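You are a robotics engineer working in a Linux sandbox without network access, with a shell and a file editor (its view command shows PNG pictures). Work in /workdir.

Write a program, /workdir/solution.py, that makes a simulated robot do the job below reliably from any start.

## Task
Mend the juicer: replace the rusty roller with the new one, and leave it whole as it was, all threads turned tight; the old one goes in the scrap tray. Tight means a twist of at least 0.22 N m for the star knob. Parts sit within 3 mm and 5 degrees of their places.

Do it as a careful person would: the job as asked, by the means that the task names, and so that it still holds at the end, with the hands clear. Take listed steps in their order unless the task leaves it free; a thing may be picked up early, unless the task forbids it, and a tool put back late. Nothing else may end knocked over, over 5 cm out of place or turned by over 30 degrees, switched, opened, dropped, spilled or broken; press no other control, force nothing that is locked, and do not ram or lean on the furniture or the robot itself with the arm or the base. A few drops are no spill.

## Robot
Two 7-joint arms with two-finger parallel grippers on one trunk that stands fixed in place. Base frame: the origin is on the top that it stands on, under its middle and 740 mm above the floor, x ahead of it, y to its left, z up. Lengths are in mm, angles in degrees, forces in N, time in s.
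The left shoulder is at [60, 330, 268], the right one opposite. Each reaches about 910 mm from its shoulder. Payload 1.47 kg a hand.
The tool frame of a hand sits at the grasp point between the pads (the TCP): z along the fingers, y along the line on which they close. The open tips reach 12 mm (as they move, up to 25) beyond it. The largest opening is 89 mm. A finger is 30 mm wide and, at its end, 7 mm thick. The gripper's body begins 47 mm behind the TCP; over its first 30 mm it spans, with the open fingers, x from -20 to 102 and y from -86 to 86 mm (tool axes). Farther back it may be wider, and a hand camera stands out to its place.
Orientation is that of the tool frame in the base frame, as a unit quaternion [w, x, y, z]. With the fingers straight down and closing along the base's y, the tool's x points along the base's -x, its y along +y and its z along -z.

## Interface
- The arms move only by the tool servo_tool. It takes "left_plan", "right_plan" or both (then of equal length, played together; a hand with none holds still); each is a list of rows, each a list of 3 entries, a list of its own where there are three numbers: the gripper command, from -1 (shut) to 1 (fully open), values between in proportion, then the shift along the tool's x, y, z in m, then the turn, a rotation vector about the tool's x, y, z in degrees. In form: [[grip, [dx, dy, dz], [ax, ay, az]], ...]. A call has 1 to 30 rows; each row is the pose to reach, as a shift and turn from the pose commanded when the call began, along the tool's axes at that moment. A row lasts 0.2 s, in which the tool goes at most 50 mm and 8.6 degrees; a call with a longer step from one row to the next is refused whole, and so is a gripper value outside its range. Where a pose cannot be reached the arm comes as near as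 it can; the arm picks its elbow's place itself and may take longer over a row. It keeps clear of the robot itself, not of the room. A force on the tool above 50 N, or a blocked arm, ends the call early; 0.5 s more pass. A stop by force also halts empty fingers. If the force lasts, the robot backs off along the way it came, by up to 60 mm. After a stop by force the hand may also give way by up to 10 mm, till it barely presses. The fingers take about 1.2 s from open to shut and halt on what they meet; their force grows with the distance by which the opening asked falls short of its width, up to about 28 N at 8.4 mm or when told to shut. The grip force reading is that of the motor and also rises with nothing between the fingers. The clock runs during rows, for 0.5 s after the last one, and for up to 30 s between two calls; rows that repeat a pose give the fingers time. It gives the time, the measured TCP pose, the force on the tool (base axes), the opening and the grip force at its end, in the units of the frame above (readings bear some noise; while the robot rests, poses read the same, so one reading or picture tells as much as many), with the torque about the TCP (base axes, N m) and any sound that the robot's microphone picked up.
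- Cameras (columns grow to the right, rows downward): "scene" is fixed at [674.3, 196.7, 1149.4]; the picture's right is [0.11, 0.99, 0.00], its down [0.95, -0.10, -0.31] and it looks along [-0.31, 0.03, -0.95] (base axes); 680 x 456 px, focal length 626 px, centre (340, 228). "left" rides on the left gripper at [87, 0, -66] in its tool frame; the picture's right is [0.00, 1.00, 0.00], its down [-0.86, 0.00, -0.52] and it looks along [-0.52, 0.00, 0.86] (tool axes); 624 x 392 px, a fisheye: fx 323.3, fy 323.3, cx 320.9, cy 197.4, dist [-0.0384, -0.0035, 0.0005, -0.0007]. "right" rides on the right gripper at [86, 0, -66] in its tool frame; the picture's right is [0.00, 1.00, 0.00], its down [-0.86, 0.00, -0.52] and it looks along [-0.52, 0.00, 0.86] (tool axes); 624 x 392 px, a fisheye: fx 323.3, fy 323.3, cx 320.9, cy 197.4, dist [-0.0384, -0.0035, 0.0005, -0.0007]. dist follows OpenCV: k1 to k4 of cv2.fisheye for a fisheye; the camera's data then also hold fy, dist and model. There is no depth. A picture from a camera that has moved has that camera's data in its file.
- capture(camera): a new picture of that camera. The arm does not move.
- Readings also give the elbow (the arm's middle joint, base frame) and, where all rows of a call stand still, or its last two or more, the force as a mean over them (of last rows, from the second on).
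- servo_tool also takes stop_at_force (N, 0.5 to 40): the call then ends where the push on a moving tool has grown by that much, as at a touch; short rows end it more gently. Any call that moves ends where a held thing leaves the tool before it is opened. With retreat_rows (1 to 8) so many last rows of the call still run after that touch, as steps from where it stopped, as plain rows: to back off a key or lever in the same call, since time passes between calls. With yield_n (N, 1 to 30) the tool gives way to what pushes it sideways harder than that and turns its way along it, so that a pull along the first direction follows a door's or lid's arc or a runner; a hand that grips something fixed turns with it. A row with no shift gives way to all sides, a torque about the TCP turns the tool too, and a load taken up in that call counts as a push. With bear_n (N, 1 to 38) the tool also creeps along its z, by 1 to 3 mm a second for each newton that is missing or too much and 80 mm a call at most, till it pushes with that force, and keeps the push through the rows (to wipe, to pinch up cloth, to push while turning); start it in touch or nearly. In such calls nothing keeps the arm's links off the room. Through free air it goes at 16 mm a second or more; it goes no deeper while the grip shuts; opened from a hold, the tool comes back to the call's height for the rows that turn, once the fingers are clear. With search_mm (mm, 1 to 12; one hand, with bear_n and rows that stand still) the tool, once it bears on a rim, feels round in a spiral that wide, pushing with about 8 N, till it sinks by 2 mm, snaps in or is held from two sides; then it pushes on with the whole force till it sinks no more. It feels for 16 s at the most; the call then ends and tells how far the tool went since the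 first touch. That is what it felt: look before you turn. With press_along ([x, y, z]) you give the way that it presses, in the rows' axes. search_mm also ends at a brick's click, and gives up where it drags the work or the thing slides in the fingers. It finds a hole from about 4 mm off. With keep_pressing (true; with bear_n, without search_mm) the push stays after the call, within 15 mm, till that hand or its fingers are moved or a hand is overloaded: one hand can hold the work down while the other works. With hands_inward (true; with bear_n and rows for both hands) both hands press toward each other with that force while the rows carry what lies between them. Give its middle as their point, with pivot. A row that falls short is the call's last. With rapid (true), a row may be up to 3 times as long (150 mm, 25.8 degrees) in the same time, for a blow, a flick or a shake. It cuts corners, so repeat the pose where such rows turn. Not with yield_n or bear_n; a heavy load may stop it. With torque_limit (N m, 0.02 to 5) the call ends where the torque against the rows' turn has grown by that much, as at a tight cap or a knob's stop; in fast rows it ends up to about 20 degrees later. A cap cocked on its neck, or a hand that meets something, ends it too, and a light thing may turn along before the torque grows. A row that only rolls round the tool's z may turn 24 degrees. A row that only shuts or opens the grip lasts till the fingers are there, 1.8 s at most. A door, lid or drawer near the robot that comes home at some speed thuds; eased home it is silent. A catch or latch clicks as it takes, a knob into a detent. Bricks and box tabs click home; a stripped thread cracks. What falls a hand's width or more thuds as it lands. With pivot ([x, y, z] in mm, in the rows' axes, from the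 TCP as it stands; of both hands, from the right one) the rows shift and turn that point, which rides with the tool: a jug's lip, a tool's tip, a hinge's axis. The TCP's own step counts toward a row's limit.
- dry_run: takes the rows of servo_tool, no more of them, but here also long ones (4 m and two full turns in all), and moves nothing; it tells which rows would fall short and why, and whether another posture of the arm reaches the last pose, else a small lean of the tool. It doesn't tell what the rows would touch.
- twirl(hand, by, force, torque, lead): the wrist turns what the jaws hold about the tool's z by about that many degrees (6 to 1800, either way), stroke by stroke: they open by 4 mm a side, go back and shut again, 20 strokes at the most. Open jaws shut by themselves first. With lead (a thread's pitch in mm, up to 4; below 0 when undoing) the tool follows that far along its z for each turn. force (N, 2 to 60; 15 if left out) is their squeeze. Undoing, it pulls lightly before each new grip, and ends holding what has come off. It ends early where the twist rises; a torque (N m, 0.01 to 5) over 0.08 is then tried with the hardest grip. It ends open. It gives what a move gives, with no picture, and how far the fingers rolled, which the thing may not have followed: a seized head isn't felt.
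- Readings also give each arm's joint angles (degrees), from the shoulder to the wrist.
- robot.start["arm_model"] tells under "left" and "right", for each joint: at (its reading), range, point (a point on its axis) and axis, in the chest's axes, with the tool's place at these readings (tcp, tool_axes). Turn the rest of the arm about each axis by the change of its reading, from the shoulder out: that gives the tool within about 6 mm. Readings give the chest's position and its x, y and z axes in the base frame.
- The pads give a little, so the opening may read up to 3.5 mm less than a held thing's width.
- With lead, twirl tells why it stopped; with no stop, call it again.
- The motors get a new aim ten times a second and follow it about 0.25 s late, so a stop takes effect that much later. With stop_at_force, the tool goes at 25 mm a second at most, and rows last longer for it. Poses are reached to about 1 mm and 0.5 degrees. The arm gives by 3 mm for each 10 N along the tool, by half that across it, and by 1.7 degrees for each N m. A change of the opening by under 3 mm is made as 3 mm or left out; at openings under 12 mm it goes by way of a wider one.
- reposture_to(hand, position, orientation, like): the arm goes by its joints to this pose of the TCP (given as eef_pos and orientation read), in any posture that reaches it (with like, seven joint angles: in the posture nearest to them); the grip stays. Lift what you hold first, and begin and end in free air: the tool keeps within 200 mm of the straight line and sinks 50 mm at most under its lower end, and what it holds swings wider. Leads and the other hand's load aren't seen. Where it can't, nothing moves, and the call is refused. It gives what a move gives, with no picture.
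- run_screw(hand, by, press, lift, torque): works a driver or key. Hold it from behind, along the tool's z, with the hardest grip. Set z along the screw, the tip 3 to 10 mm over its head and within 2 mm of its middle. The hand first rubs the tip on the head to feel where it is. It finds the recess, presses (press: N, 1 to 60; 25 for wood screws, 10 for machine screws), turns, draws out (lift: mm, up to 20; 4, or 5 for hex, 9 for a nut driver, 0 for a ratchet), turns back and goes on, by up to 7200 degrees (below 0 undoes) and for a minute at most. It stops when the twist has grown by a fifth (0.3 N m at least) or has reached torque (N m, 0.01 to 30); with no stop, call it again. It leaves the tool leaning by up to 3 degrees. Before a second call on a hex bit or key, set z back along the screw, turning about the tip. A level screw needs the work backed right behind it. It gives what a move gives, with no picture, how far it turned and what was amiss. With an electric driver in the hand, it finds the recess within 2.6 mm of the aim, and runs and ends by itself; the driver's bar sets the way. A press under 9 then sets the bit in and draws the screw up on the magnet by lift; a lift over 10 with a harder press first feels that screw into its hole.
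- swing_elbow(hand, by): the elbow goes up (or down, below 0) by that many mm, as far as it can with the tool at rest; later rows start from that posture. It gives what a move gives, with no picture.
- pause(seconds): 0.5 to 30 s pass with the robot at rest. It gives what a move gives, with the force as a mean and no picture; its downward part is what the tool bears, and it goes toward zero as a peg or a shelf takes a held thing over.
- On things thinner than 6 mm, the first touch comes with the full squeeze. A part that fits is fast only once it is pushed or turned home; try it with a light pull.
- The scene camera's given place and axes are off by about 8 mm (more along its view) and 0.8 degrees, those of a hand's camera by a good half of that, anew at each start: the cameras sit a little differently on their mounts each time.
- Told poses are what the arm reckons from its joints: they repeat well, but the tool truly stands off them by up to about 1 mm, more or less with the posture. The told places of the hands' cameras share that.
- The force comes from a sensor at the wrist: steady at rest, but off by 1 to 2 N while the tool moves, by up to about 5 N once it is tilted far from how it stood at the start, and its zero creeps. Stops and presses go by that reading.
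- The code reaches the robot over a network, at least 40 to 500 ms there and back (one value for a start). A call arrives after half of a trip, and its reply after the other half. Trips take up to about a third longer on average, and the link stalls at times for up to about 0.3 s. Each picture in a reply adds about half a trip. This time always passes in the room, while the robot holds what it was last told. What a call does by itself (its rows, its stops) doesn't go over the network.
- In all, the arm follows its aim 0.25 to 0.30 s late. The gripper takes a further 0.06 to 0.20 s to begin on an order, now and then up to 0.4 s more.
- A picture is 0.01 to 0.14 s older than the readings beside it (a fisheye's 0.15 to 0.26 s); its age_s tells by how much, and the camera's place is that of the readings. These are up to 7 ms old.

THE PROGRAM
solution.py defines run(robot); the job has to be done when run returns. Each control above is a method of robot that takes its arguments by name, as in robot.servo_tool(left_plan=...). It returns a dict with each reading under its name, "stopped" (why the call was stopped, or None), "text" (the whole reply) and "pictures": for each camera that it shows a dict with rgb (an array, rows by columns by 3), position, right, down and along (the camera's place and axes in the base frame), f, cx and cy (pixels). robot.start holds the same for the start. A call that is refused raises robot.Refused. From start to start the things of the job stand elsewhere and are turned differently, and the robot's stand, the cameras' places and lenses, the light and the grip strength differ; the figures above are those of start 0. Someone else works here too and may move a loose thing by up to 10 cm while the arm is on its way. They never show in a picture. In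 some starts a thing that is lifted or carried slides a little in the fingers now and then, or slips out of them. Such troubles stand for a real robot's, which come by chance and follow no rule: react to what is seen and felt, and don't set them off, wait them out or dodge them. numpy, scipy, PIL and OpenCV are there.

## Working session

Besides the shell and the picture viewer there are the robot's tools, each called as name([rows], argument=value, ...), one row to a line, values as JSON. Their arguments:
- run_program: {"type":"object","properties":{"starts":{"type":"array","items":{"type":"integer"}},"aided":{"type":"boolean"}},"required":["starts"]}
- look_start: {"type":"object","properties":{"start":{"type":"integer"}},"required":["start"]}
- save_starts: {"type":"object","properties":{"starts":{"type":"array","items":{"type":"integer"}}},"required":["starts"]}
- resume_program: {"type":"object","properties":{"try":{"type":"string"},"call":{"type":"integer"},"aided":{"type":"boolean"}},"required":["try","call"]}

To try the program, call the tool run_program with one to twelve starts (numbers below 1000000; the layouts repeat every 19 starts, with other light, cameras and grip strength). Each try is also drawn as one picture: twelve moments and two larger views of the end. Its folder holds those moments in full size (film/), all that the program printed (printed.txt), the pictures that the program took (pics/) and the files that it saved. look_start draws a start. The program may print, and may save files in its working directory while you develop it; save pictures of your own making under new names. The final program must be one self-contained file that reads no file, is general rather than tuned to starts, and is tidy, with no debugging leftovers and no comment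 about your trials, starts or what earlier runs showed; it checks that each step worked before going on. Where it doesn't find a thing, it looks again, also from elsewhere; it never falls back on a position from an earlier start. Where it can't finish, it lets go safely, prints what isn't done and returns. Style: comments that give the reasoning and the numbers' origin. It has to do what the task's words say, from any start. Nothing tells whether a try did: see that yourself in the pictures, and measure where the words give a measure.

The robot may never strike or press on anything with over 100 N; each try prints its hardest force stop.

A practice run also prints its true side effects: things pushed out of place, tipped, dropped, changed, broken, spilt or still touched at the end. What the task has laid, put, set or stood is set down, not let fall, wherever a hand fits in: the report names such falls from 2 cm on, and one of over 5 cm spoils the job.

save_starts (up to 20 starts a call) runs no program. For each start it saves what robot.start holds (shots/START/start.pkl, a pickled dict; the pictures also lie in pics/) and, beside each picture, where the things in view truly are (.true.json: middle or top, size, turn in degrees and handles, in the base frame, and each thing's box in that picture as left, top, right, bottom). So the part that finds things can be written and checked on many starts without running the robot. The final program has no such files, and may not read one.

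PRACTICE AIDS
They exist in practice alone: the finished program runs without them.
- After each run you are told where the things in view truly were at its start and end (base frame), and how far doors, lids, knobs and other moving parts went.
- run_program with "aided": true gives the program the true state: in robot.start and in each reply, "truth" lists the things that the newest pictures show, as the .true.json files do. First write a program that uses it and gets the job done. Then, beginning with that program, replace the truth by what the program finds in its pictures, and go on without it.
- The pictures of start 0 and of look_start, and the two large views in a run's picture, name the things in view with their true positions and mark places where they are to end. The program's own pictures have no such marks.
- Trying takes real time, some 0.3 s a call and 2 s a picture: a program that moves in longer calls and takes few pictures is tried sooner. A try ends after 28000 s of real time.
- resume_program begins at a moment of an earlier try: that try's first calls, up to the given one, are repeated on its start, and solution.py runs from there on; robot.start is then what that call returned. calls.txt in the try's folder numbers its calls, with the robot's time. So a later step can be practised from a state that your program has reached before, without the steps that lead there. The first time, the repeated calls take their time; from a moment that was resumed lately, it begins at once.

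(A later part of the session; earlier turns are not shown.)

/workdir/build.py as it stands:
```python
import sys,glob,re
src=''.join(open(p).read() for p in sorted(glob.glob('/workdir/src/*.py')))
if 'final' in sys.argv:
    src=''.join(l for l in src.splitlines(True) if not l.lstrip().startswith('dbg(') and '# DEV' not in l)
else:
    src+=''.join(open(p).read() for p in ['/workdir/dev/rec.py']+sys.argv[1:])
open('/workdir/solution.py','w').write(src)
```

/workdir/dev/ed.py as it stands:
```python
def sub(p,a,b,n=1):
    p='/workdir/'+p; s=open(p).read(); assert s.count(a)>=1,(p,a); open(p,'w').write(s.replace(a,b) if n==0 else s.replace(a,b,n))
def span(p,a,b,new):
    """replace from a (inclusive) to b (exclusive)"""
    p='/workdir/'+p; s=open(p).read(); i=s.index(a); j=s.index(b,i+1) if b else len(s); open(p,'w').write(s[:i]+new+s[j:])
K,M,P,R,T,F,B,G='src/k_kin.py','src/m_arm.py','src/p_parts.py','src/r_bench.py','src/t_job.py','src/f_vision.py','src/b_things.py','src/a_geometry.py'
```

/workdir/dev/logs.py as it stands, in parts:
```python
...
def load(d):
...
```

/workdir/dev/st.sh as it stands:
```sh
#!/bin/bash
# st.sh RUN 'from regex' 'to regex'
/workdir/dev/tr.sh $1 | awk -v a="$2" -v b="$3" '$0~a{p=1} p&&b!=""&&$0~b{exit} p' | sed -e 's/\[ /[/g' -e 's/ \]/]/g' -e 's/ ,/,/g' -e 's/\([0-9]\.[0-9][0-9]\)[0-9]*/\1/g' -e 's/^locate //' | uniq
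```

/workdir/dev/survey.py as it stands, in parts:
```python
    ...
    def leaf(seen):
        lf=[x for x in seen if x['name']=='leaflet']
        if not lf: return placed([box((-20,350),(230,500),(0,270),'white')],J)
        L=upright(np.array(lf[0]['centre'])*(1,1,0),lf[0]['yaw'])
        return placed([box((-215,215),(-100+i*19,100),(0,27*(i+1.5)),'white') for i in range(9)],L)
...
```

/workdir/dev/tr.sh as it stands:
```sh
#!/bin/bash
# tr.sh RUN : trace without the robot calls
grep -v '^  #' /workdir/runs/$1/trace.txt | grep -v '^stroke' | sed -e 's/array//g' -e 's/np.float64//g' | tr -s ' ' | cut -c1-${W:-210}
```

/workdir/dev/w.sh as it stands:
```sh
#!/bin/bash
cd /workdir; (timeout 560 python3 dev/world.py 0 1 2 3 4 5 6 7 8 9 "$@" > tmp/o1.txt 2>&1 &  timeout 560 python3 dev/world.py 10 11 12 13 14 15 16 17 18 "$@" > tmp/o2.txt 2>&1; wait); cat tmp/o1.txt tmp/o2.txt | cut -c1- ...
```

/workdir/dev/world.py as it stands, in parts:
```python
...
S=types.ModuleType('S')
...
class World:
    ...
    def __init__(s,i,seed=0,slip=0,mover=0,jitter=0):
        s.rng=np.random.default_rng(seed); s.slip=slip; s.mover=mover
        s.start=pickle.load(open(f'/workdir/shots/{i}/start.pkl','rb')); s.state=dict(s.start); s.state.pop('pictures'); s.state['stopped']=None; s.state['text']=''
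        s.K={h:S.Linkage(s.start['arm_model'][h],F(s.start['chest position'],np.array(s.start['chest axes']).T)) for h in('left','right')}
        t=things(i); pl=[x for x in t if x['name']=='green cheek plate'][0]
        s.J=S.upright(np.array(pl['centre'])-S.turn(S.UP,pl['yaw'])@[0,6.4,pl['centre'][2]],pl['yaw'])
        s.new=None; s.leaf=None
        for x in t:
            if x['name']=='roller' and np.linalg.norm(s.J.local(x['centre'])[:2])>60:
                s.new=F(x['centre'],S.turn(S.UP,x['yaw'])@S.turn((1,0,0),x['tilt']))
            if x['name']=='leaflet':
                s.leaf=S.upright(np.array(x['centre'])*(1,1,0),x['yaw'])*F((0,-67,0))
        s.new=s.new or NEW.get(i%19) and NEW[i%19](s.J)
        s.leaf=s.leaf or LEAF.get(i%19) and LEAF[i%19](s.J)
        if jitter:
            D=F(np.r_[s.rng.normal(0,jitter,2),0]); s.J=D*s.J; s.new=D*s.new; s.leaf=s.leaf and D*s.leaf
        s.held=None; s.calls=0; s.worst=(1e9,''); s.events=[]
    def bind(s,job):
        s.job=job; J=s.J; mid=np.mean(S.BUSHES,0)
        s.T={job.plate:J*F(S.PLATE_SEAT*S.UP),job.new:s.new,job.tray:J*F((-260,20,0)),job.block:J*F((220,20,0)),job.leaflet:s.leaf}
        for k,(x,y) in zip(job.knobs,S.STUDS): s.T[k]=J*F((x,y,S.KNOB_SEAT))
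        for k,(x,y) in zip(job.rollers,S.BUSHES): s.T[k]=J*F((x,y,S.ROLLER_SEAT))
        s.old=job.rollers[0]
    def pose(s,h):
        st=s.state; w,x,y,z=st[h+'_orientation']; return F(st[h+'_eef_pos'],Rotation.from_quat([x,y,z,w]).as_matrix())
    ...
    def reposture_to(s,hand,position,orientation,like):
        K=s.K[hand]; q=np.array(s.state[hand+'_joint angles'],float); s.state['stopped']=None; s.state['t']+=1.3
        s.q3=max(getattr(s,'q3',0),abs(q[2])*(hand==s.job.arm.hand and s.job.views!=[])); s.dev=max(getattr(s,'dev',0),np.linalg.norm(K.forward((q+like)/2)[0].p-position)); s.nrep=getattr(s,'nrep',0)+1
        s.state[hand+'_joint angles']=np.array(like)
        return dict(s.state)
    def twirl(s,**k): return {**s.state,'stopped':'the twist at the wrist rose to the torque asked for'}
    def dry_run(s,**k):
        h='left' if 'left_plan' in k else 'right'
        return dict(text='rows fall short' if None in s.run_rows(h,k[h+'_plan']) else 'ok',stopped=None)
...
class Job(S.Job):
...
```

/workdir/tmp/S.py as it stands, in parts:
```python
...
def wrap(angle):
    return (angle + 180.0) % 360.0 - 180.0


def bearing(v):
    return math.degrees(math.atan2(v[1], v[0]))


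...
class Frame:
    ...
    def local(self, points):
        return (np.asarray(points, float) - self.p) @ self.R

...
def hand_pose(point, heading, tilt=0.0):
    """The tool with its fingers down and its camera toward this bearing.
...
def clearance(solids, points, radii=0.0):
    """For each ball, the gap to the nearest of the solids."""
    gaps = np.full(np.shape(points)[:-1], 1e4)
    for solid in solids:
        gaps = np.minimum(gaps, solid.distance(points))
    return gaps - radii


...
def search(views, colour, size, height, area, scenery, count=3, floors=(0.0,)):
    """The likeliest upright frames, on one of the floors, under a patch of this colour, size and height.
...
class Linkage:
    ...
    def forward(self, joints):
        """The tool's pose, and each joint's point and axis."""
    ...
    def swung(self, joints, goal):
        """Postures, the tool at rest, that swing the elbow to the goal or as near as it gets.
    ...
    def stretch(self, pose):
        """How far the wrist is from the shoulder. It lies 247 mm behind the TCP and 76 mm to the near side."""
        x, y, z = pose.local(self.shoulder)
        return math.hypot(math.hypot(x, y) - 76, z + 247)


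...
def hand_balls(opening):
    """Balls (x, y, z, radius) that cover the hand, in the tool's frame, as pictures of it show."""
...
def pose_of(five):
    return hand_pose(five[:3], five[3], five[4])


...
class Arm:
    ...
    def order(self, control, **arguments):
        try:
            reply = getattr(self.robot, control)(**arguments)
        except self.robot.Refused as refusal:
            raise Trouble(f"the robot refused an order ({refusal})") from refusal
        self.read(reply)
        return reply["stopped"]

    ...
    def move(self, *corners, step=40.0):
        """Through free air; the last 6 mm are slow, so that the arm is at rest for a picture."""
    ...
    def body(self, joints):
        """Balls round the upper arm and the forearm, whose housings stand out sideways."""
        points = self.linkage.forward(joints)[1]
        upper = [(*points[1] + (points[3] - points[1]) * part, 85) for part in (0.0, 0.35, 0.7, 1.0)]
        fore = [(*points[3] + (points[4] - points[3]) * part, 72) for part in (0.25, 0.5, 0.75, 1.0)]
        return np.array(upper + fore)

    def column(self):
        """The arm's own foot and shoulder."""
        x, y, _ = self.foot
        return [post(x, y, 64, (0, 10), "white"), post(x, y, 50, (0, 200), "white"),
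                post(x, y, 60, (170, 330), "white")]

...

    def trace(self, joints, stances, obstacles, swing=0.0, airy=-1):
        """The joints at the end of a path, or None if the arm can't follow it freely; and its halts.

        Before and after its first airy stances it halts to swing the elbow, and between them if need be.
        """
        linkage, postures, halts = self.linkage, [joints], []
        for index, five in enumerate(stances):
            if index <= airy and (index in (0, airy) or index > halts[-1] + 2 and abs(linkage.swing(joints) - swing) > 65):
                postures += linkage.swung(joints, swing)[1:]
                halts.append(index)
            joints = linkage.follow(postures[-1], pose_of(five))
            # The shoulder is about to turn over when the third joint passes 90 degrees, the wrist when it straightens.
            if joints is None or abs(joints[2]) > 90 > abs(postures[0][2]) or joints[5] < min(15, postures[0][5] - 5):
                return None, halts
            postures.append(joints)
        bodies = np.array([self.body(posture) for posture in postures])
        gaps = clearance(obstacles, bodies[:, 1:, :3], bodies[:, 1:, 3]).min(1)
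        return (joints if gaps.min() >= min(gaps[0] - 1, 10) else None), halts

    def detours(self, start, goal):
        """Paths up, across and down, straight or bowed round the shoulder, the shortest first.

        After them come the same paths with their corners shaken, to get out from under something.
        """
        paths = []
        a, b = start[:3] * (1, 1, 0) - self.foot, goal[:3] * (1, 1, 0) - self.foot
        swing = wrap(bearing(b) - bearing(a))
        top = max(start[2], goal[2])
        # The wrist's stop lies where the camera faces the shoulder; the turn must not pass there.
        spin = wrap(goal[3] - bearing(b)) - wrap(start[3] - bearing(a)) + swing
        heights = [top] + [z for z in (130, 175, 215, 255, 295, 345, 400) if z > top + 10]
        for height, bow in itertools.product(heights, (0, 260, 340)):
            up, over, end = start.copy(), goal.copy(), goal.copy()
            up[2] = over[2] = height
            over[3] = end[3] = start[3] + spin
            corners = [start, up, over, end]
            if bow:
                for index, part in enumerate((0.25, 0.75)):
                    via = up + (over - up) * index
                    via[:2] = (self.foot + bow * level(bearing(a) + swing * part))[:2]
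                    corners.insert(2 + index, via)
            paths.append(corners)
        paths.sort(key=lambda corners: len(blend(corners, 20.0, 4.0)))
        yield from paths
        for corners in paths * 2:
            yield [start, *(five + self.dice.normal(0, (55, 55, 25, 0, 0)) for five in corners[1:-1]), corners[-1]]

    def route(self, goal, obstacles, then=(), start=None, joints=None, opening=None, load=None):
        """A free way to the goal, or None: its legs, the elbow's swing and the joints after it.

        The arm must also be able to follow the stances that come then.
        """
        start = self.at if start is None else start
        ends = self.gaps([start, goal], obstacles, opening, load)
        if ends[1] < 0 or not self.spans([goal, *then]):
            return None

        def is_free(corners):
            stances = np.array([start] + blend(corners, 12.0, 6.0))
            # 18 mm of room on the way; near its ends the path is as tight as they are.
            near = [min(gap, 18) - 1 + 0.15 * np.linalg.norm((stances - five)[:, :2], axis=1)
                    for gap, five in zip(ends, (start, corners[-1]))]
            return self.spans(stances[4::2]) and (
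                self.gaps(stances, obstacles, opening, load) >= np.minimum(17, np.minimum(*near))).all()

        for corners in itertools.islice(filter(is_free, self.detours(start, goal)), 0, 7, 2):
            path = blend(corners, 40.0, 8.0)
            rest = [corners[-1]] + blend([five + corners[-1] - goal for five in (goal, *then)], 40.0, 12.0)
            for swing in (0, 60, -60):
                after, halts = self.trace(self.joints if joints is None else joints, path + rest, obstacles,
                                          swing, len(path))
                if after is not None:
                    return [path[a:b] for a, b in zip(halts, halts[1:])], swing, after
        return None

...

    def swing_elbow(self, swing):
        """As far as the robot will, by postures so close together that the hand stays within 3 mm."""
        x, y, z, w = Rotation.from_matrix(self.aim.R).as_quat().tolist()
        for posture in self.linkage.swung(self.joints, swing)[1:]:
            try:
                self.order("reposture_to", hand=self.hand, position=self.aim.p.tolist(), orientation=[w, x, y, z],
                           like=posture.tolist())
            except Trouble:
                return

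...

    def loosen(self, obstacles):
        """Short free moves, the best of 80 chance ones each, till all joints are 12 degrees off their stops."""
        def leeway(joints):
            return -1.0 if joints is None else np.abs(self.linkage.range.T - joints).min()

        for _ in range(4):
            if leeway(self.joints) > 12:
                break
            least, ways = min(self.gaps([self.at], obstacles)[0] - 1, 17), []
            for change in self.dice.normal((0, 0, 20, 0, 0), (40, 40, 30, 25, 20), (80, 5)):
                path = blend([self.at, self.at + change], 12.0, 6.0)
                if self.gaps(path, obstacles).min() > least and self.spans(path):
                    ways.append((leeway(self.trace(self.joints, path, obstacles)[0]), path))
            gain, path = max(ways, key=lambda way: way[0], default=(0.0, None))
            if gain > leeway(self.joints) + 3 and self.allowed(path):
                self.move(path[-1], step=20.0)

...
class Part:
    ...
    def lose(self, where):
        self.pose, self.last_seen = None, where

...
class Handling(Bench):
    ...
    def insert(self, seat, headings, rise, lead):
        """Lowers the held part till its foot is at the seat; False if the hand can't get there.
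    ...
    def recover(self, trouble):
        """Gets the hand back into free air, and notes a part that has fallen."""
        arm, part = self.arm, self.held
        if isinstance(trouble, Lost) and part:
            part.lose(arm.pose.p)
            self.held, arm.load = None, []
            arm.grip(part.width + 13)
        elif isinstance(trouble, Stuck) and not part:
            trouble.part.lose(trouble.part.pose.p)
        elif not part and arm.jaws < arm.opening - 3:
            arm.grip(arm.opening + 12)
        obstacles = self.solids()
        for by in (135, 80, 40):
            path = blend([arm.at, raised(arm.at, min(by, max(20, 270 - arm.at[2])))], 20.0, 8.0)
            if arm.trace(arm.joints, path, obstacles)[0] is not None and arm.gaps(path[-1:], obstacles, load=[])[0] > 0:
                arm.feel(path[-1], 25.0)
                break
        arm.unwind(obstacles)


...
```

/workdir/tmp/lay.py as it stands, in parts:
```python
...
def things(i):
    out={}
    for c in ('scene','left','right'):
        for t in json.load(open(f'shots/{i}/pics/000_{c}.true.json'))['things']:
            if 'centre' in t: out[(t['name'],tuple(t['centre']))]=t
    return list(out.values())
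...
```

```bash
cd /workdir && awk '/^  #/{n=substr($1,2)+0} n>=638&&n<=656' runs/024_start33/trace.txt | sed -e "s/{'position.*like'/like/" -e 's/\([0-9]\.[0-9]\)[0-9]*/\1/g' -e 's/F=\[[^]]*\] T=\[[^]]*\]//' | tr -s ' ' | cut -c1-230; dev/st.sh 024_start33 "STEP taking off the first" "STEP taking off the second" | cut -c1-200; python3 - <<'EOF'
import pickle
f=open('/workdir/runs/024_start33/log.pkl','rb'); n=0
while True:
    try: name,k,rep,tag=pickle.load(f)
    except EOFError: break
    if n in (639,641,642): print(n,name,rep['text'][:600].replace('\n',' | '))
    n+=1
EOF
```

```text
 #638 capture {'camera': 'right'} fit_new_roller/confirm/look
locate new roller 1 1 [0.6] (array([ 23.8, -13.8, 82. ]), array([0., 0., 1.]), -30.0) 0.8 err [-1.4 -1.1 -0. ] roller tilt 0
STEP putting the cheek plate back
 #640 t=970.8 go_above/travel/move/move r n=20 p=[ 182. -404.2 388.3] h=-0.6 ti=-28.7 op=47.7 gf=0.0 q=[-34 -41 11 124 -6 122 -29]
 #641 t=973.7 go_above/travel/move/move r n=15 p=[ 160.3 -353.4 168.3] h=-30.7 ti=-33.2 op=47.7 gf=0.1 q=[-42 -46 18 163 11 96 -5] SHORT
TROUBLE a move through free air ended early (fell short) ['refit_plate', 'gather', 'stand_up', 'take', 'reach_for', 'go_above', 'travel', 'move', 'move']
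 #642 t=978.3 recover/feel r n=20 {'stop_at_force': 25.0} p=[ 159.8 -353.4 265.4] h=-30.7 ti=-33.0 op=47.7 gf=0.2 q=[-43 -49 14 148 8 113 -5]
 #643 t=979.6 recover/feel r n=3 {'stop_at_force': 25.0} p=[ 160.1 -353.4 270.2] h=-30.7 ti=-33.1 op=47.7 gf=0.1 q=[-43 -49 14 148 8 114 -5]
 #644 reposture_to t=981.4 reach_for/go_above/travel/swing_elbow r n=0 like: [-27.0, -47.4, 2.4, 147.9, 4.8, 112.4, 5.2]} p=[ 160.3 -353.3 270. ] h=-30.6 ti=-33.1 op=47.7 gf=0.1 q=[-28 -47 3 148 5 112 5]
 #646 t=986.9 go_above/travel/move/move r n=20 p=[ 144.7 -442. 270.4] h=-30.4 ti=-33.1 op=47.7 gf=0.2 q=[-32 -40 -7 144 -8 109 -6]
 #647 t=988.5 go_above/travel/move/move r n=8 p=[ 155.8 -360.5 140.5] h=-30.4 ti=-33.1 op=47.7 gf=0.0 q=[-26 -41 1 167 4 88 4] SHORT
TROUBLE a move through free air ended early (fell short) ['refit_plate', 'gather', 'stand_up', 'take', 'reach_for', 'go_above', 'travel', 'move', 'move']
 #648 t=994.6 recover/feel r n=20 {'stop_at_force': 25.0} p=[ 155.4 -360.5 240.2] h=-30.4 ti=-33.1 op=47.7 gf=0.1 q=[ 4 -52 -22 153 -4 108 24]
 #649 t=997.5 recover/feel r n=8 {'stop_at_force': 25.0} p=[ 154.9 -360.4 269.7] h=-30.4 ti=-33.1 op=47.7 gf=0.0 q=[-24 -48 -1 148 3 112 7]
 #651 t=1004.0 go_above/travel/move/move r n=20 p=[ 180.8 -306.7 261.4] h=-39.6 ti=-33.2 op=47.7 gf=0.1 q=[-21 -48 3 150 14 109 21]
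 #652 t=1005.2 go_above/travel/move/move r n=7 p=[ 170.3 -316.1 175.5] h=-39.6 ti=-33.1 op=47.7 gf=0.0 q=[-21 -48 2 164 12 95 17] SHORT
TROUBLE a move through free air ended early (fell short) ['refit_plate', 'gather', 'stand_up', 'take', 'reach_for', 'go_above', 'travel', 'move', 'move']
 #653 t=1009.9 recover/feel r n=20 {'stop_at_force': 25.0} p=[ 170.2 -315.8 270.1] h=-39.6 ti=-33.1 op=47.7 gf=0.0 q=[-20 -50 0 150 12 112 20]
 #654 t=1010.7 recover/feel r n=1 {'stop_at_force': 25.0} p=[ 170.2 -315.8 269.9] h=-39.6 ti=-33.1 op=47.7 gf=0.1 q=[-20 -50 0 150 12 112 20]
 #655 dry "right hand would fall short: row 7 (row 7: the arm would meet the robot's body; short by 32.0 mm and 0.0 degrees; no clear posture reaches the last pose from here)"
STEP taking off the first star knob
star knob 1 1 [0.85] (([-84.07, 0., 131.]), ([0., 0., 1.]), -0.6) 0.1 err [-0.9 -0.9 -0.] star k tilt 0
star knob 1 1 [0.8] (([-83.94, 0.19, 131.]), ([0., 0., 1.]), 0.9) 0.2 err [-0.6 -0.9 -0.] star k tilt 0
grip star knob [-0.74 -0.08 30.] [0. 0. -1.]
 held err [-0.63 -0.04 0.] tilt 0 slant -0.1
DROPPED star knob [260.67 -300.95 215. 129.33 0.03]
TROUBLE dropped on purpose ['<lambda>', 'take_off', 'gather', 'stand_up', 'park', 'go_above', 'travel', 'move']
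star knob 2 44 [0.85, 0.82, 0.74, 0.73, 0.73] (([-98.01, -113.72, 16.83]), ([-0.9, 0.43, 0.01]), -116.2) None err [0.1 -1.2 0.] star k tilt 90
star knob 3 45 [0.81, 0.81, 0.8, 0.79, 0.77] (([-98.11, -114.01, 16.5]), ([-0.92, 0.4, 0.02]), -114.9) 0.5 err [-0.6 -1.5 -0.2] star k tilt 90
639 dry_run every row is in reach
641 servo_tool t: 973.7 | left_eef_pos: [233.2, 230.6, 329.8] | left_orientation: [0.002, 1.0, 0.001, 0.002] | left_ft_force: [-0.1, 0.2, 0.1] | left_wrist_torque: [-0.03, -0.02, 0.0] | left_opening: 0.0 | left_grasp_force: 22.4 | left_joint angles: [-12.3, -62.7, 20.6, 140.9, 18.7, 99.5, 0.8] | left_elbow: [-168.0, 261.1, 446.0] | right_eef_pos: [160.3, -353.4, 168.3] | right_orientation: [-0.075, 0.924, -0.254, -0.276] | right_ft_force: [0.5, -0.1, -0.3] | right_wrist_torque: [0.04, 0.08, 0.02] | right_opening: 47.7 | right_grasp_force: 0.1 | right_joint angles: [-41.8, -45.8, 17.7, 162.7, 11.3, 95.5, -4.7] | right_elbow: [-60.0, -200.9,
642 servo_tool t: 978.3 | left_eef_pos: [233.2, 230.5, 329.8] | left_orientation: [0.002, 1.0, 0.001, 0.002] | left_ft_force: [0.1, 0.1, 0.0] | left_wrist_torque: [-0.02, 0.03, 0.0] | left_opening: 0.0 | left_grasp_force: 23.0 | left_joint angles: [-12.3, -62.7, 20.7, 140.9, 18.7, 99.5, 0.8] | left_elbow: [-168.0, 261.1, 446.0] | right_eef_pos: [159.8, -353.4, 265.4] | right_orientation: [-0.075, 0.925, -0.254, -0.274] | right_ft_force: [0.5, -0.1, -0.4] | right_wrist_torque: [0.05, 0.07, 0.02] | right_opening: 47.7 | right_grasp_force: 0.2 | right_joint angles: [-42.6, -49.1, 13.9, 148.5, 7.9, 112.9, -4.9] | right_elbow: [-69.9, -193.1, 4
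```

```bash
cd /workdir && dev/tr.sh 024_start25 | awk '/slipped out.*stand_up/{p=1} p' | sed -e 's/\[ /[/g' -e 's/^locate //' | cut -c1-200 | head -40; grep -m2 "locate leaflet" runs/024_start25/trace.txt | cut -c1-200; cat dev/logs.py
```

```text
TROUBLE the thing slipped out of the fingers ['<lambda>', 'screw_on', 'put_on', 'stand_up', 'park', 'go_above', 'travel', 'move', 'move', 'play', 'call']
star knob 2 43 [0.78, 0.68, 0.66, 0.62, 0.61] (([-239.72, 290.02, 17.01]), ([-0.8, -0.6, 0. ]), -53.3) None err [-2.2 2. 0. ] star k tilt 90
star knob 3 45 [0.87, 0.86, 0.84, 0.84, 0.77] (([-237.72, 288.76, 16.92]), ([-0.84, -0.54, 0.01]), -59.8) None err [-1.5 0.7 0. ] star k tilt 90
star knob 3 45 [0.93, 0.93, 0.92, 0.92, 0.81] (([-237.79, 288.69, 16.71]), ([-0.85, -0.53, 0.01]), -60.8) None err [-1.5 0.8 -0.1] star k tilt 90
star knob 3 44 [0.84, 0.84, 0.83, 0.83, 0.73] (([-237.58, 288.78, 16.71]), ([-0.85, -0.53, 0.02]), -63.7) None err [-1.3 0.8 0. ] star k tilt 90
star knob 3 44 [0.84, 0.78, 0.78, 0.76, 0.7] (([-238.23, 289.84, 16.4 ]), ([-0.85, -0.52, 0.04]), -61.6) None err [-1. 2.1 -0.1] star k tilt 90
star knob 3 44 [0.79, 0.79, 0.76, 0.67, 0.65] (([-237.83, 289.04, 16.5 ]), ([-0.86, -0.5 , 0.03]), -66.0) None err [-1.2 1.5 -0.1] star k tilt 90
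star knob 3 5 [0.18, 0.0, 0.0, 0.0, 0.0] (([98.84, 288.23, 79.16]), ([0.08, 0.08, 0.99]), -0.4) None err [-25.5 -42.6 -39.9] leafle tilt 0
star knob 3 5 [0.25, 0.14, 0.0, 0.0, 0.0] (([43.34, 264.4 , 112.36]), ([-0.3 , 0.11, 0.95]), 18.7) None err [196. 141.9 43.6] roller tilt 0
star knob 3 44 [0.58, 0.56, 0.52, 0.52, 0.45] (([-243.53, 291.49, 17.03]), ([-0.49, -0.87, -0. ]), -28.5) None err [-3.4 -0.1 -0. ] star k tilt 90
star knob 3 44 [0.82, 0.82, 0.75, 0.74, 0.73] (([-239.46, 290.64, 17.06]), ([-0.78, -0.63, 0.01]), -51.5) None err [-1.6 1.7 0.2] star k tilt 90
star knob 3 44 [0.79, 0.77, 0.75, 0.75, 0.74] (([-239.68, 291.37, 16.1 ]), ([-0.75, -0.66, 0.03]), -51.5) None err [-1.3 1.8 -0.4] star k tilt 90
star knob 3 44 [0.74, 0.74, 0.74, 0.74, 0.72] (([-236.76, 289.54, 16.94]), ([-0.89, -0.46, 0.01]), -92.2) None err [0.1 1.8 0.1] star k tilt 90
star knob 3 44 [0.76, 0.76, 0.75, 0.62, 0.61] (([-238.67, 291.65, 16.84]), ([-0.88, -0.48, -0.01]), -60.7) None err [0.1 4.3 -0.3] star k tilt 90
star knob 3 41 [0.21, 0.17, 0.0, 0.0, 0.0] (([-118.32, 49.19, 17.08]), ([0.99, 0.12, 0. ]), 96.8) None err [-12.7 103.2 -64.9] roller tilt 0
star knob 3 41 [0.02, 0.02, 0.01, 0.0, 0.0] (([-122.79, 31.37, 17.09]), ([0.1 , -0.99, -0.01]), 127.1) None err [-48.2 91.5 -65. ] roller tilt 0
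TROUBLE the star knob was not found ['<lambda>', 'screw_on', 'put_on', 'stand_up', 'seek']
star knob 2 43 [0.63, 0.62, 0.55, 0.54, 0.53] (([-238.59, 289.68, 16.95]), ([-0.82, -0.57, 0. ]), -55.8) None err [-1.5 1.4 0. ] star k tilt 90
star knob 3 45 [0.87, 0.87, 0.86, 0.86, 0.77] (([-237.45, 288.3 , 17.14]), ([-0.86, -0.51, -0.01]), -56.8) None err [-1.5 0.6 -0. ] star k tilt 90
star knob 3 44 [0.94, 0.94, 0.94, 0.9, 0.81] (([-237.68, 288.73, 16.84]), ([-0.84, -0.55, 0.01]), -61.3) None err [-1.5 0.5 -0. ] star k tilt 90
star knob 3 44 [0.86, 0.86, 0.86, 0.82, 0.72] (([-237.46, 288.82, 16.73]), ([-0.85, -0.53, 0.02]), -62.3) None err [-1.2 0.7 0. ] star k tilt 90
star knob 3 44 [0.82, 0.8, 0.8, 0.8, 0.67] (([-237.65, 289. , 16.96]), ([-0.87, -0.49, 0. ]), -60.8) None err [-1.1 1.5 -0. ] star k tilt 90
star knob 3 44 [0.8, 0.79, 0.79, 0.78, 0.65] (([-237.64, 289.11, 16.92]), ([-0.87, -0.5 , 0. ]), -60.6) None err [-1. 1.5 -0. ] star k tilt 90
star knob 3 5 [0.21, 0.18, 0.0, 0.0, 0.0] (([99.04, 283.11, 81.76]), ([0.17, 0.27, 0.95]), 29.2) None err [-26.3 -45.3 -38. ] leafle tilt 0
star knob 3 14 [0.24, 0.13, 0.0, 0.0, 0.0] (([43.43, 265.01, 112.11]), ([-0.29, 0.1 , 0.95]), 17.6) None err [196.4 142. 43.4] roller tilt 0
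star knob 3 44 [0.72, 0.61, 0.59, 0.57, 0.52] (([-241.55, 290.99, 17.06]), ([-0.7 , -0.72, 0. ]), -44.6) None err [-2.9 1.8 0.1] star k tilt 90
star knob 3 44 [0.82, 0.82, 0.8, 0.78, 0.69] (([-237.13, 288.35, 17.05]), ([-0.82, -0.57, -0. ]), -46.9) None err [-1.4 -0.5 0. ] star k tilt 90
star knob 3 44 [0.87, 0.85, 0.83, 0.83, 0.82] (([-238.74, 290.21, 16.2 ]), ([-0.77, -0.63, 0.05]), -55.0) None err [-1.4 0.9 -0.1] star k tilt 90
star knob 3 44 [0.82, 0.82, 0.82, 0.8, 0.79] (([-236.44, 288.26, 17.66]), ([-0.87, -0.49, -0.01]), -58.9) None err [-0.7 0.2 0.5] star k tilt 90
star knob 3 44 [0.82, 0.82, 0.78, 0.73, 0.67] (([-237.52, 289.53, 17.13]), ([-0.88, -0.48, -0. ]), -60.8) None err [-0.6 2. 0.1] star k tilt 90
star knob 3 33 [0.03, 0.01, 0.0, 0.0, 0.0] (([-228.63, -5.29, 0. ]), ([0., 0., 1.]), -1.7) None err [19.8 -70.7 -4. ] scrap tilt 0
star knob 3 41 [0.17, 0.02, 0.02, 0.0, 0.0] (([-118.4 , -36.78, 17.54]), ([1. , 0.05, -0. ]), 93.2) None err [-74.1 41.6 -64.5] roller tilt 0
TROUBLE the star knob was not found ['<lambda>', 'screw_on', 'put_on', 'stand_up', 'seek']
star knob 2 43 [0.74, 0.72, 0.69, 0.69, 0.67] (([-238.39, 288.65, 16.95]), ([-0.85, -0.53, 0. ]), -58.3) None err [-2. 1.2 -0. ] star k tilt 90
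star knob 3 45 [0.91, 0.89, 0.88, 0.87, 0.77] (([-237.69, 288.79, 17. ]), ([-0.85, -0.53, 0. ]), -58.8) None err [-1.4 0.8 0. ] star k tilt 90
star knob 3 44 [0.95, 0.95, 0.92, 0.92, 0.82] (([-238. , 289.05, 16.7 ]), ([-0.84, -0.55, 0.02]), -64.8) None err [-1.5 0.9 -0. ] star k tilt 90
star knob 3 44 [0.86, 0.86, 0.85, 0.85, 0.76] (([-237.49, 288.1 , 15.99]), ([-0.87, -0.49, 0.07]), -95.0) None err [-1.5 0.8 -0.1] star k tilt 90
star knob 3 44 [0.82, 0.81, 0.8, 0.79, 0.73] (([-237.55, 288.81, 17.1 ]), ([-0.85, -0.52, -0.01]), -57.5) None err [-1.2 0.9 0. ] star k tilt 90
star knob 3 44 [0.79, 0.79, 0.79, 0.77, 0.69] (([-237.58, 288.67, 16.94]), ([-0.85, -0.53, 0. ]), -58.4) None err [-1.4 0.6 -0. ] star k tilt 90
star knob 3 5 [0.29, 0.0, 0.0, 0.0, 0.0] (([100.65, 280.77, 83.8 ]), ([0.06, 0.38, 0.92]), 13.2) None err [-26.7 -45.9 -36.3] leafle tilt 0
locate leaflet 8 4 [0.89, 0.65, 0.19, 0.12] (array([112.67, 247.1 ,   0.  ]), array([0., 0., 1.]), 16.4) None 
import pickle,cv2,numpy as np,sys,glob
def load(d):
    out=[]; f=open(glob.glob(f'/workdir/runs/{d}/log.pkl')[0],'rb')
    while True:
        try: e=pickle.load(f)
        except (EOFError,pickle.UnpicklingError): break
        for p in (e[2].get('pictures') or {}).values():
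            p['rgb']=cv2.imdecode(np.frombuffer(p.pop('png'),np.uint8),1)
        out.append(e)
    return out
def shots(d):
    """(call number, tag, camera, picture, last readings, truth)"""
    L=load(d); last=L[0][2]; out=[]
    for n,(name,k,rep,tag) in enumerate(L):
        if 'left_eef_pos' in rep and name!='dry_run': last=rep
        if name=='capture': out.append((n,tag,k['camera'],rep['pictures'][k['camera']],last,rep.get('truth')))
    return L[0][2],out
def sheet(ims,out,cols=3,k=1.0):
    r=[]
    for t,im in ims:
        im=cv2.resize(im[:,:,::-1].copy(),(int(624*k),int(392*k)),interpolation=cv2.INTER_CUBIC if k>1 else cv2.INTER_AREA)
        cv2.putText(im,t,(8,20),0,0.6,(0,255,255),2); r.append(im)
    while len(r)%cols: r.append(np.zeros_like(r[0]))
    cv2.imwrite(out,np.vstack([np.hstack(r[i:i+cols]) for i in range(0,len(r),cols)]))
if __name__=='__main__':
    d=sys.argv[1]; sel=sys.argv[4:]
    _,S=shots(d)
    if len(sel)==1 and '-' in sel[0]: a,b=map(int,sel[0].split('-')); sel=[str(i) for i in range(a,b+1)]
    sheet([(f'{n} {tag}',p['rgb']) for n,tag,c,p,_,_ in S if not sel or str(n) in sel or tag in sel],'/workdir/tmp/a.png',int(sys.argv[2]),float(sys.argv[3]))
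```

```bash
cd /workdir && cat > tmp/s4.py <<'EOF'
import sys; sys.path.insert(0,'/workdir/dev')
import world as Wd, numpy as np, re, glob
from world import S,F,World,Job
W=Wd.W=World(33); job=Job(W); W.bind(job)
num=lambda s: np.array([float(x) for x in s.replace(',',' ').split()])
rows=[]
for f in sorted(glob.glob('runs/02[0-4]*/trace.txt')):
    for l in open(f):
        if l.startswith('  #') and ' op=' in l and ' n=' in l:
            arm=job.arms[' r n=' in l]; p=num(re.search(r' p=\[([^]]*)\]',l).group(1)); h=float(re.search(r' h=(\S+)',l).group(1)); ti=float(re.search(r' ti=(\S+)',l).group(1)); op=float(re.search(r' op=(\S+)',l).group(1))
            b=S.hand_balls(op); P=S.hand_pose(p,h,ti); g=S.clearance(arm.column(),P(b[:,:3]),b[:,3]); i=g.argmin()
            rows.append((g[i],'SHORT' in l,f[5:16],l.split()[0],b[i],P(b[i,:3])[2].round(),round(arm.linkage.stretch(P)),ti))
for r in rows:
    if r[1]: print(round(r[0],1),*r[1:])
print()
for r in sorted([r for r in rows if not r[1]],key=lambda r:r[0])[:40:3]: print(round(r[0],1),*r[1:])
EOF
python3 tmp/s4.py | tr -s ' '
```

```text
29.0 True 021_start12 #250 [-11. -32.5 17.1 4. ] 99.0 187 -37.1
29.2 True 021_start12 #275 [-11. -32.5 17.1 4. ] 100.0 187 -37.0
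30.2 True 021_start12 #303 [-11. -32.5 17.1 4. ] 97.0 189 -37.0
28.6 True 021_start12 #328 [-11. -32.5 17.1 4. ] 100.0 186 -36.9
29.2 True 021_start12 #353 [-11. -32.5 17.1 4. ] 99.0 187 -37.0
28.4 True 021_start12 #381 [-11. -32.5 17.1 4. ] 99.0 188 -37.2
28.9 True 021_start12 #413 [-11. -32.5 17.1 4. ] 99.0 188 -37.0
29.6 True 021_start12 #438 [-11. -32.5 17.1 4. ] 97.0 188 -36.9
29.3 True 021_start12 #466 [-11. -32.5 17.1 4. ] 98.0 188 -36.9
28.8 True 021_start12 #491 [-11. -32.5 17.1 4. ] 99.0 186 -36.8
29.1 True 021_start12 #517 [-11. -32.5 17.1 4. ] 99.0 188 -37.1
29.0 True 021_start12 #542 [-11. -32.5 17.1 4. ] 99.0 187 -37.1
29.4 True 021_start12 #574 [-11. -32.5 17.1 4. ] 98.0 187 -36.8
28.5 True 021_start12 #600 [-11. -32.5 17.1 4. ] 100.0 187 -37.1
28.9 True 021_start12 #625 [-11. -32.5 17.1 4. ] 99.0 187 -36.9
28.7 True 021_start12 #653 [-11. -32.5 17.1 4. ] 99.0 187 -37.0
28.9 True 021_start12 #678 [-11. -32.5 17.1 4. ] 99.0 187 -37.1
29.0 True 021_start12 #706 [-11. -32.5 17.1 4. ] 99.0 187 -36.9
29.6 True 021_start12 #739 [-11. -32.5 17.1 4. ] 99.0 188 -37.1
29.0 True 021_start12 #765 [-11. -32.5 17.1 4. ] 99.0 187 -37.1
28.8 True 021_start12 #790 [-11. -32.5 17.1 4. ] 99.0 188 -37.0
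28.8 True 021_start12 #818 [-11. -32.5 17.1 4. ] 99.0 187 -37.0
28.6 True 021_start12 #843 [-11. -32.5 17.1 4. ] 99.0 187 -37.1
29.2 True 021_start12 #871 [-11. -32.5 17.1 4. ] 99.0 188 -37.1
29.0 True 021_start12 #905 [-11. -32.5 17.1 4. ] 99.0 189 -37.1
29.4 True 021_start12 #930 [-11. -32.5 17.1 4. ] 98.0 187 -36.9
28.4 True 021_start12 #958 [-11. -32.5 17.1 4. ] 99.0 187 -37.1
28.6 True 021_start12 #983 [-11. -32.5 17.1 4. ] 100.0 186 -36.8
30.4 True 021_start12 #1011 [-11. -32.5 17.1 4. ] 97.0 189 -36.9
28.8 True 021_start12 #1036 [-11. -32.5 17.1 4. ] 100.0 187 -37.0
22.5 True 021_start18 #384 [-11. 39.8 14.4 4. ] 96.0 158 -24.0
23.3 True 021_start18 #413 [-11. 39.8 14.4 4. ] 95.0 158 -23.9
18.2 True 024_start33 #641 [-11. 27.9 18.7 4. ] 159.0 227 -33.2
25.1 True 024_start33 #647 [-11. 27.9 18.7 4. ] 131.0 209 -33.1
14.5 True 024_start33 #652 [-11. 27.9 18.7 4. ] 166.0 221 -33.1
25.7 True 024_start33 #658 [-11. 27.9 18.7 4. ] 103.0 195 -32.8
28.6 True 024_start33 #662 [-11. 27.9 18.7 4. ] 96.0 190 -33.1
25.7 True 024_start33 #666 [-11. 27.9 18.7 4. ] 105.0 196 -33.2
25.2 True 024_start33 #672 [-11. 27.9 18.7 4. ] 108.0 189 -33.1
21.0 True 024_start33 #677 [-11. 27.9 18.7 4. ] 155.0 224 -32.9
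20.0 True 024_start33 #684 [-9. 29.9 9.7 6. ] 157.0 212 -33.1

12.3 False 021_start18 #409 [-11. 39.8 14.4 4. ] 165.0 205 -24.0
13.6 False 021_start18 #380 [-11. 39.8 14.4 4. ] 165.0 206 -24.0
14.0 False 024_start33 #674 [-11. 27.9 18.7 4. ] 242.0 279 -32.8
14.3 False 024_start33 #649 [-11. 27.9 18.7 4. ] 260.0 302 -33.1
14.8 False 024_start33 #673 [-11. 27.9 18.7 4. ] 207.0 252 -32.9
15.0 False 024_start33 #668 [-11. 27.9 18.7 4. ] 240.0 285 -33.1
15.4 False 024_start33 #679 [-11. 27.9 18.7 4. ] 261.0 302 -32.9
15.6 False 024_start33 #659 [-11. 27.9 18.7 4. ] 203.0 257 -32.8
18.3 False 021_start12 #383 [-11. -32.5 17.1 4. ] 204.0 246 -37.0
18.7 False 021_start12 #1039 [-11. -32.5 17.1 4. ] 239.0 271 -37.1
18.8 False 021_start12 #545 [-11. -32.5 17.1 4. ] 240.0 271 -36.9
19.0 False 021_start12 #873 [-11. -32.5 17.1 4. ] 205.0 247 -36.9
19.5 False 021_start12 #874 [-11. -32.5 17.1 4. ] 239.0 272 -37.1
20.0 False 024_start33 #676 [-11. 27.9 18.7 4. ] 186.0 249 -33.0
```

```bash
cd /workdir && cat > tmp/p2.py <<'EOF'
import sys; sys.path.insert(0,'/workdir/dev')
from ed import *
sub(M,'''    def detours(self, start, goal):''','''    def detours(self, start, joints, goal):''')
sub(M,'''        # The wrist's stop lies where the camera faces the shoulder; the turn must not pass there.
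        spin = wrap(goal[3] - bearing(b)) - wrap(start[3] - bearing(a)) + swing
''','''        # The wrist's stop lies about where the camera faces the shoulder; the turn must not pass there.
        wound = joints[6] * np.sign(self.linkage.forward(joints)[2][6, 2])
        spin = wrap(goal[3] - bearing(b)) - wound - wrap(start[3] - bearing(a) - wound) + swing
''')
sub(M,'''        start = self.at if start is None else start
        ends =''','''        start, joints = (self.at, self.joints) if start is None else (start, joints)
        ends =''')
sub(M,"self.detours(start, goal))","self.detours(start, joints, goal))")
sub(M,'''                after, halts = self.trace(self.joints if joints is None else joints, path + rest, obstacles,
                                          swing, len(path))
''','''                after, halts = self.trace(joints, path + rest, obstacles, swing, len(path))
''')
sub(M,'''        bodies = np.array([self.body(posture) for posture in postures])
        gaps = clearance(obstacles, bodies[:, 1:, :3], bodies[:, 1:, 3]).min(1)
        return (joints if gaps.min() >= min(gaps[0] - 1, 10) else None), halts
''','''        return (joints if self.keeps_clear(postures, obstacles) else None), halts
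''')
sub(M,'''    def trace(self, joints''','''    def keeps_clear(self, postures, obstacles):
        """Whether the links stay 10 mm off everything, or at least as far as in the first posture."""
        bodies = np.array([self.body(posture) for posture in postures])
        gaps = clearance(obstacles, bodies[:, 1:, :3], bodies[:, 1:, 3]).min(1)
        return gaps.min() >= min(gaps[0] - 1, 10)

    def trace(self, joints''')
span(M,'''    def swing_elbow(self, swing):''','''    def loosen(''','''    def swing_elbow(self, swing, obstacles):
        """As far as the robot will, by postures so close together that the hand stays within 3 mm."""
        x, y, z, w = Rotation.from_matrix(self.aim.R).as_quat().tolist()
        for posture in self.linkage.swung(self.joints, swing)[1:]:
            if not self.keeps_clear([self.joints, posture], obstacles):
                return
            try:
                self.order("reposture_to", hand=self.hand, position=self.aim.p.tolist(), orientation=[w, x, y, z],
                           like=posture.tolist())
            except Trouble:
                return

    def allowed(self, stances):
        """Asks the robot, which knows its own shape best, about up to 20 rows."""
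        rows = self.rows([pose_of(five) for five in stances[::-2][::-1]])
        return "fall short" not in self.robot.dry_run(**{f"{self.hand}_plan": rows})["text"]

    def travel(self, goal, obstacles, then=()):
        """Goes to the goal if there is a free path; gently with a load."""
        found = self.route(goal, obstacles, then)
        if found is None:
            return False
        legs, swing, _ = found
        for leg in legs:
            while leg:
                # The elbow may swing less far than planned, so the way is checked from where it truly is.
                self.swing_elbow(swing, obstacles)
                piece = leg[:20]
                while piece and self.trace(self.joints, piece, obstacles)[0] is None:
                    piece = piece[:len(piece) // 2]
                if not (piece and self.allowed(piece)):
                    return False
                self.move(*piece, step=20.0 if self.load else 45.0)
                leg = leg[len(piece):]
        self.swing_elbow(swing, obstacles)
        return True

''')
sub(T,'''        elif isinstance(trouble, Stuck) and not part:
            trouble.part.lose(trouble.part.pose.p)
''','''        elif isinstance(trouble, Stuck) and trouble.part.pose:
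            trouble.part.lose(trouble.part.pose.p)
''')
sub('dev/world.py','''        s.state[hand+'_joint angles']=np.array(like)
''','''        s.state[hand+'_joint angles']=np.array(like) if abs(q[1])>7 or s.rng.random()<0.4 else q
''')
sub('dev/world.py',"s.held=None; s.calls=0;","s.held=None; s.calls=0; s.nrep=s.dev=s.q3=s.q5=s.q6=0; s.q6=99;")
EOF
python3 tmp/p2.py && python3 build.py && python3 - <<'EOF'
import pickle,os,numpy as np,sys
sys.path.insert(0,'/workdir/tmp')
from lay import things
np.set_printoptions(precision=0,suppress=True,linewidth=200)
for i in range(200,220):
    s=pickle.load(open(f'/workdir/shots/{i}/start.pkl','rb')); t=things(i); pl=[x for x in t if x['name']=='green cheek plate'][0]
    print(i%19,np.array(s['left_joint angles']),np.array(s['right_joint angles']),np.array(pl['centre'][:2]),'leaf' if any(x['name']=='leaflet' for x in t) else '')
EOF
```

```text
10 [  44.    5.    6.   96.   -0.   79. -130.] [-55. -24.  30. 115.  12.  87. 152.] [ 316. -321.] leaf
11 [  42.    3.    6.   98.   -0.   79. -132.] [-54. -35.  29. 119.  16.  92. 151.] [ 316. -321.] leaf
12 [-50. -39.  24. 128.  15.  89. 150.] [  41.    2.    6.   87.   -0.   90. -133.] [316. 250.] leaf
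13 [-54. -31.  17. 115.   9.  96. 142.] [  41.    1.    4.   88.   -0.   92. -135.] [316. 250.] leaf
14 [  35.    1.   10.   86.   -0.   93. -135.] [-59. -24.  22. 112.   9.  91. 141.] [ 316. -321.] leaf
15 [-66. -19.  30. 106.  10.  91. 142.] [  29.   10.   13.   83.   -2.   87. -138.] [245. 250.] leaf
16 [-59. -28.  20. 106.   9. 101. 140.] [  48.   10.    4.   80.   -1.   90. -128.] [245. 250.] leaf
17 [-70. -18.  34. 102.  10.  93. 144.] [  42.    3.    4.   82.   -0.   94. -134.] [316. 250.] leaf
18 [-59. -24.  32. 107.  12.  93. 151.] [  50.   -4.    4.   90.    0.   94. -126.] [245. 250.] leaf
0 [-54. -48.  24. 118.  18. 107. 148.] [-44. -48.  26. 129.  19.  95. 156.] [356. 280.] leaf
1 [-53. -36.  15. 120.   9.  96. 140.] [  49.   -5.    5.   93.    0.   92. -126.] [245. 250.] leaf
2 [-52. -19.  19. 101.   6.  97. 147.] [  50.   -1.    5.   85.    0.   96. -124.] [316. 250.] leaf
3 [-54. -31.  21. 115.  11.  94. 145.] [  43.    2.    4.   93.   -0.   85. -133.] [321. 316.] 
4 [  47.   -4.    8.   98.    1.   86. -125.] [-55. -34.  17. 116.  10.  97. 140.] [ 316. -321.] leaf
5 [  54.   -4.    1.   94.    0.   90. -125.] [-55. -38.  23. 118.  14.  98. 146.] [ 316. -321.] 
6 [  43.    4.    6.   97.   -0.   79. -131.] [-58. -23.  29. 112.  11.  88. 149.] [ 316. -321.] leaf
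7 [-46. -31.  14. 117.   7.  93. 146.] [  50.   -1.    5.   84.    0.   97. -124.] [245. 250.] leaf
8 [  38.   13.    5.   80.   -1.   87. -137.] [-64. -12.  30.  93.   6.  98. 147.] [ 316. -321.] leaf
9 [  42.    3.    5.   85.   -0.   92. -133.] [-59. -28.  28. 114.  12.  90. 146.] [ 316. -321.] leaf
10 [  54.    3.    4.   79.   -0.   99. -123.] [-60. -26.  22. 114.  10.  91. 141.] [ 316. -321.] leaf
```

save_starts(starts=[220,221,222,223,224,225,226,227,228,229,230,231,232,233,234,235,236,237,238,239])

```text
shots/220: start.pkl, pics/000_scene.true.json, pics/000_right.true.json, pics/000_left.true.json
shots/221: start.pkl, pics/000_scene.true.json, pics/000_right.true.json, pics/000_left.true.json
shots/222: start.pkl, pics/000_scene.true.json, pics/000_right.true.json, pics/000_left.true.json
shots/223: start.pkl, pics/000_scene.true.json, pics/000_right.true.json, pics/000_left.true.json
shots/224: start.pkl, pics/000_scene.true.json, pics/000_right.true.json, pics/000_left.true.json
shots/225: start.pkl, pics/000_scene.true.json, pics/000_right.true.json, pics/000_left.true.json
shots/226: start.pkl, pics/000_scene.true.json, pics/000_right.true.json, pics/000_left.true.json
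shots/227: start.pkl, pics/000_scene.true.json, pics/000_right.true.json, pics/000_left.true.json
shots/228: start.pkl, pics/000_scene.true.json, pics/000_right.true.json, pics/000_left.true.json
shots/229: start.pkl, pics/000_scene.true.json, pics/000_right.true.json, pics/000_left.true.json
shots/230: start.pkl, pics/000_scene.true.json, pics/000_right.true.json, pics/000_left.true.json
shots/231: start.pkl, pics/000_scene.true.json, pics/000_right.true.json, pics/000_left.true.json
shots/232: start.pkl, pics/000_scene.true.json, pics/000_right.true.json, pics/000_left.true.json
shots/233: start.pkl, pics/000_scene.true.json, pics/000_right.true.json, pics/000_left.true.json
shots/234: start.pkl, pics/000_scene.true.json, pics/000_right.true.json, pics/000_left.true.json
shots/235: start.pkl, pics/000_scene.true.json, pics/000_right.true.json, pics/000_left.true.json
shots/236: start.pkl, pics/000_scene.true.json, pics/000_right.true.json, pics/000_left.true.json
shots/237: start.pkl, pics/000_scene.true.json, pics/000_right.true.json, pics/000_left.true.json
shots/238: start.pkl, pics/000_scene.true.json, pics/000_right.true.json, pics/000_left.true.json
shots/239: start.pkl, pics/000_scene.true.json, pics/000_right.true.json, pics/000_left.true.json
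```

save_starts(starts=[240,241,242,243,244,245,246,247,248,249,250,251,252,253,254,255,256,257,258,259])

```text
shots/240: start.pkl, pics/000_scene.true.json, pics/000_right.true.json, pics/000_left.true.json
shots/241: start.pkl, pics/000_scene.true.json, pics/000_right.true.json, pics/000_left.true.json
shots/242: start.pkl, pics/000_scene.true.json, pics/000_right.true.json, pics/000_left.true.json
shots/243: start.pkl, pics/000_scene.true.json, pics/000_right.true.json, pics/000_left.true.json
shots/244: start.pkl, pics/000_scene.true.json, pics/000_right.true.json, pics/000_left.true.json
shots/245: start.pkl, pics/000_scene.true.json, pics/000_right.true.json, pics/000_left.true.json
shots/246: start.pkl, pics/000_scene.true.json, pics/000_right.true.json, pics/000_left.true.json
shots/247: start.pkl, pics/000_scene.true.json, pics/000_right.true.json, pics/000_left.true.json
shots/248: start.pkl, pics/000_scene.true.json, pics/000_right.true.json, pics/000_left.true.json
shots/249: start.pkl, pics/000_scene.true.json, pics/000_right.true.json, pics/000_left.true.json
shots/250: start.pkl, pics/000_scene.true.json, pics/000_right.true.json, pics/000_left.true.json
shots/251: start.pkl, pics/000_scene.true.json, pics/000_right.true.json, pics/000_left.true.json
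shots/252: start.pkl, pics/000_scene.true.json, pics/000_right.true.json, pics/000_left.true.json
shots/253: start.pkl, pics/000_scene.true.json, pics/000_right.true.json, pics/000_left.true.json
shots/254: start.pkl, pics/000_scene.true.json, pics/000_right.true.json, pics/000_left.true.json
shots/255: start.pkl, pics/000_scene.true.json, pics/000_right.true.json, pics/000_left.true.json
shots/256: start.pkl, pics/000_scene.true.json, pics/000_right.true.json, pics/000_left.true.json
shots/257: start.pkl, pics/000_scene.true.json, pics/000_right.true.json, pics/000_left.true.json
shots/258: start.pkl, pics/000_scene.true.json, pics/000_right.true.json, pics/000_left.true.json
shots/259: start.pkl, pics/000_scene.true.json, pics/000_right.true.json, pics/000_left.true.json
```

save_starts(starts=[260,261,262,263,264,265,266,267,268,269,270,271,272,273,274,275,276,277,278,279])

```text
shots/260: start.pkl, pics/000_scene.true.json, pics/000_right.true.json, pics/000_left.true.json
shots/261: start.pkl, pics/000_scene.true.json, pics/000_right.true.json, pics/000_left.true.json
shots/262: start.pkl, pics/000_scene.true.json, pics/000_right.true.json, pics/000_left.true.json
shots/263: start.pkl, pics/000_scene.true.json, pics/000_right.true.json, pics/000_left.true.json
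shots/264: start.pkl, pics/000_scene.true.json, pics/000_right.true.json, pics/000_left.true.json
shots/265: start.pkl, pics/000_scene.true.json, pics/000_right.true.json, pics/000_left.true.json
shots/266: start.pkl, pics/000_scene.true.json, pics/000_right.true.json, pics/000_left.true.json
shots/267: start.pkl, pics/000_scene.true.json, pics/000_right.true.json, pics/000_left.true.json
shots/268: start.pkl, pics/000_scene.true.json, pics/000_right.true.json, pics/000_left.true.json
shots/269: start.pkl, pics/000_scene.true.json, pics/000_right.true.json, pics/000_left.true.json
shots/270: start.pkl, pics/000_scene.true.json, pics/000_right.true.json, pics/000_left.true.json
shots/271: start.pkl, pics/000_scene.true.json, pics/000_right.true.json, pics/000_left.true.json
shots/272: start.pkl, pics/000_scene.true.json, pics/000_right.true.json, pics/000_left.true.json
shots/273: start.pkl, pics/000_scene.true.json, pics/000_right.true.json, pics/000_left.true.json
shots/274: start.pkl, pics/000_scene.true.json, pics/000_right.true.json, pics/000_left.true.json
shots/275: start.pkl, pics/000_scene.true.json, pics/000_right.true.json, pics/000_left.true.json
shots/276: start.pkl, pics/000_scene.true.json, pics/000_right.true.json, pics/000_left.true.json
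shots/277: start.pkl, pics/000_scene.true.json, pics/000_right.true.json, pics/000_left.true.json
shots/278: start.pkl, pics/000_scene.true.json, pics/000_right.true.json, pics/000_left.true.json
shots/279: start.pkl, pics/000_scene.true.json, pics/000_right.true.json, pics/000_left.true.json
```

```bash
cd /workdir && cat > tmp/s5.py <<'EOF'
import sys,os; sys.path.insert(0,'/workdir/dev')
import world as Wd, numpy as np, collections
from world import S,F,World,Job
L=collections.defaultdict(list)
for i in sorted(map(int,os.listdir('shots'))):
    W=World(i); J=W.J
    L[i%19].append((i,None if W.new is None else tuple(J.local(W.new.p).round().astype(int).tolist()),None if W.leaf is None else tuple(J.local(W.leaf.p)[:2].round().astype(int).tolist())+(round(S.wrap(W.leaf.yaw-J.yaw)),)))
for k in sorted(L): print(k,set(x[1] for x in L[k]),set(x[2] for x in L[k]))
EOF
python3 tmp/s5.py | cut -c1-220
```

```text
0 {(293, -33, 62)} {(111, 238, -10)}
1 {(209, -155, 62)} {(-69, 225, -5)}
2 {(319, 27, 62)} {(-11, 241, 3), (-11, 242, 3)}
3 {(-21, 187, 62)} {(-29, 308, -1)}
4 {(107, 129, 62)} {(69, 297, -9)}
5 {(136, 38, 41)} {(0, 290, 0), (134, 257, 21)}
6 {(233, -113, 62)} {None, (106, 273, 17)}
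7 {(216, 137, 22)} {(10, 247, -8)}
8 {(223, 139, 22)} {(60, 207, 17)}
9 {(315, -49, 22)} {(-1, 275, 17)}
10 {(339, -66, 62)} {(-34, 227, 4)}
11 {(148, -152, 62), (148, -151, 62)} {(-122, 198, -17)}
12 {(248, -98, 62)} {None, (-69, 263, 9)}
13 {(161, 44, 62)} {(52, 220, -15)}
14 {(-8, -136, 62)} {(-19, 265, 18)}
15 {(45, 108, 62)} {(16, 248, -11)}
16 {(16, 102, 62)} {(-124, 264, 5)}
17 {(165, -67, 22)} {None, (-106, 228, 20)}
18 {(-32, -122, 62)} {(-18, 230, 1)}
```

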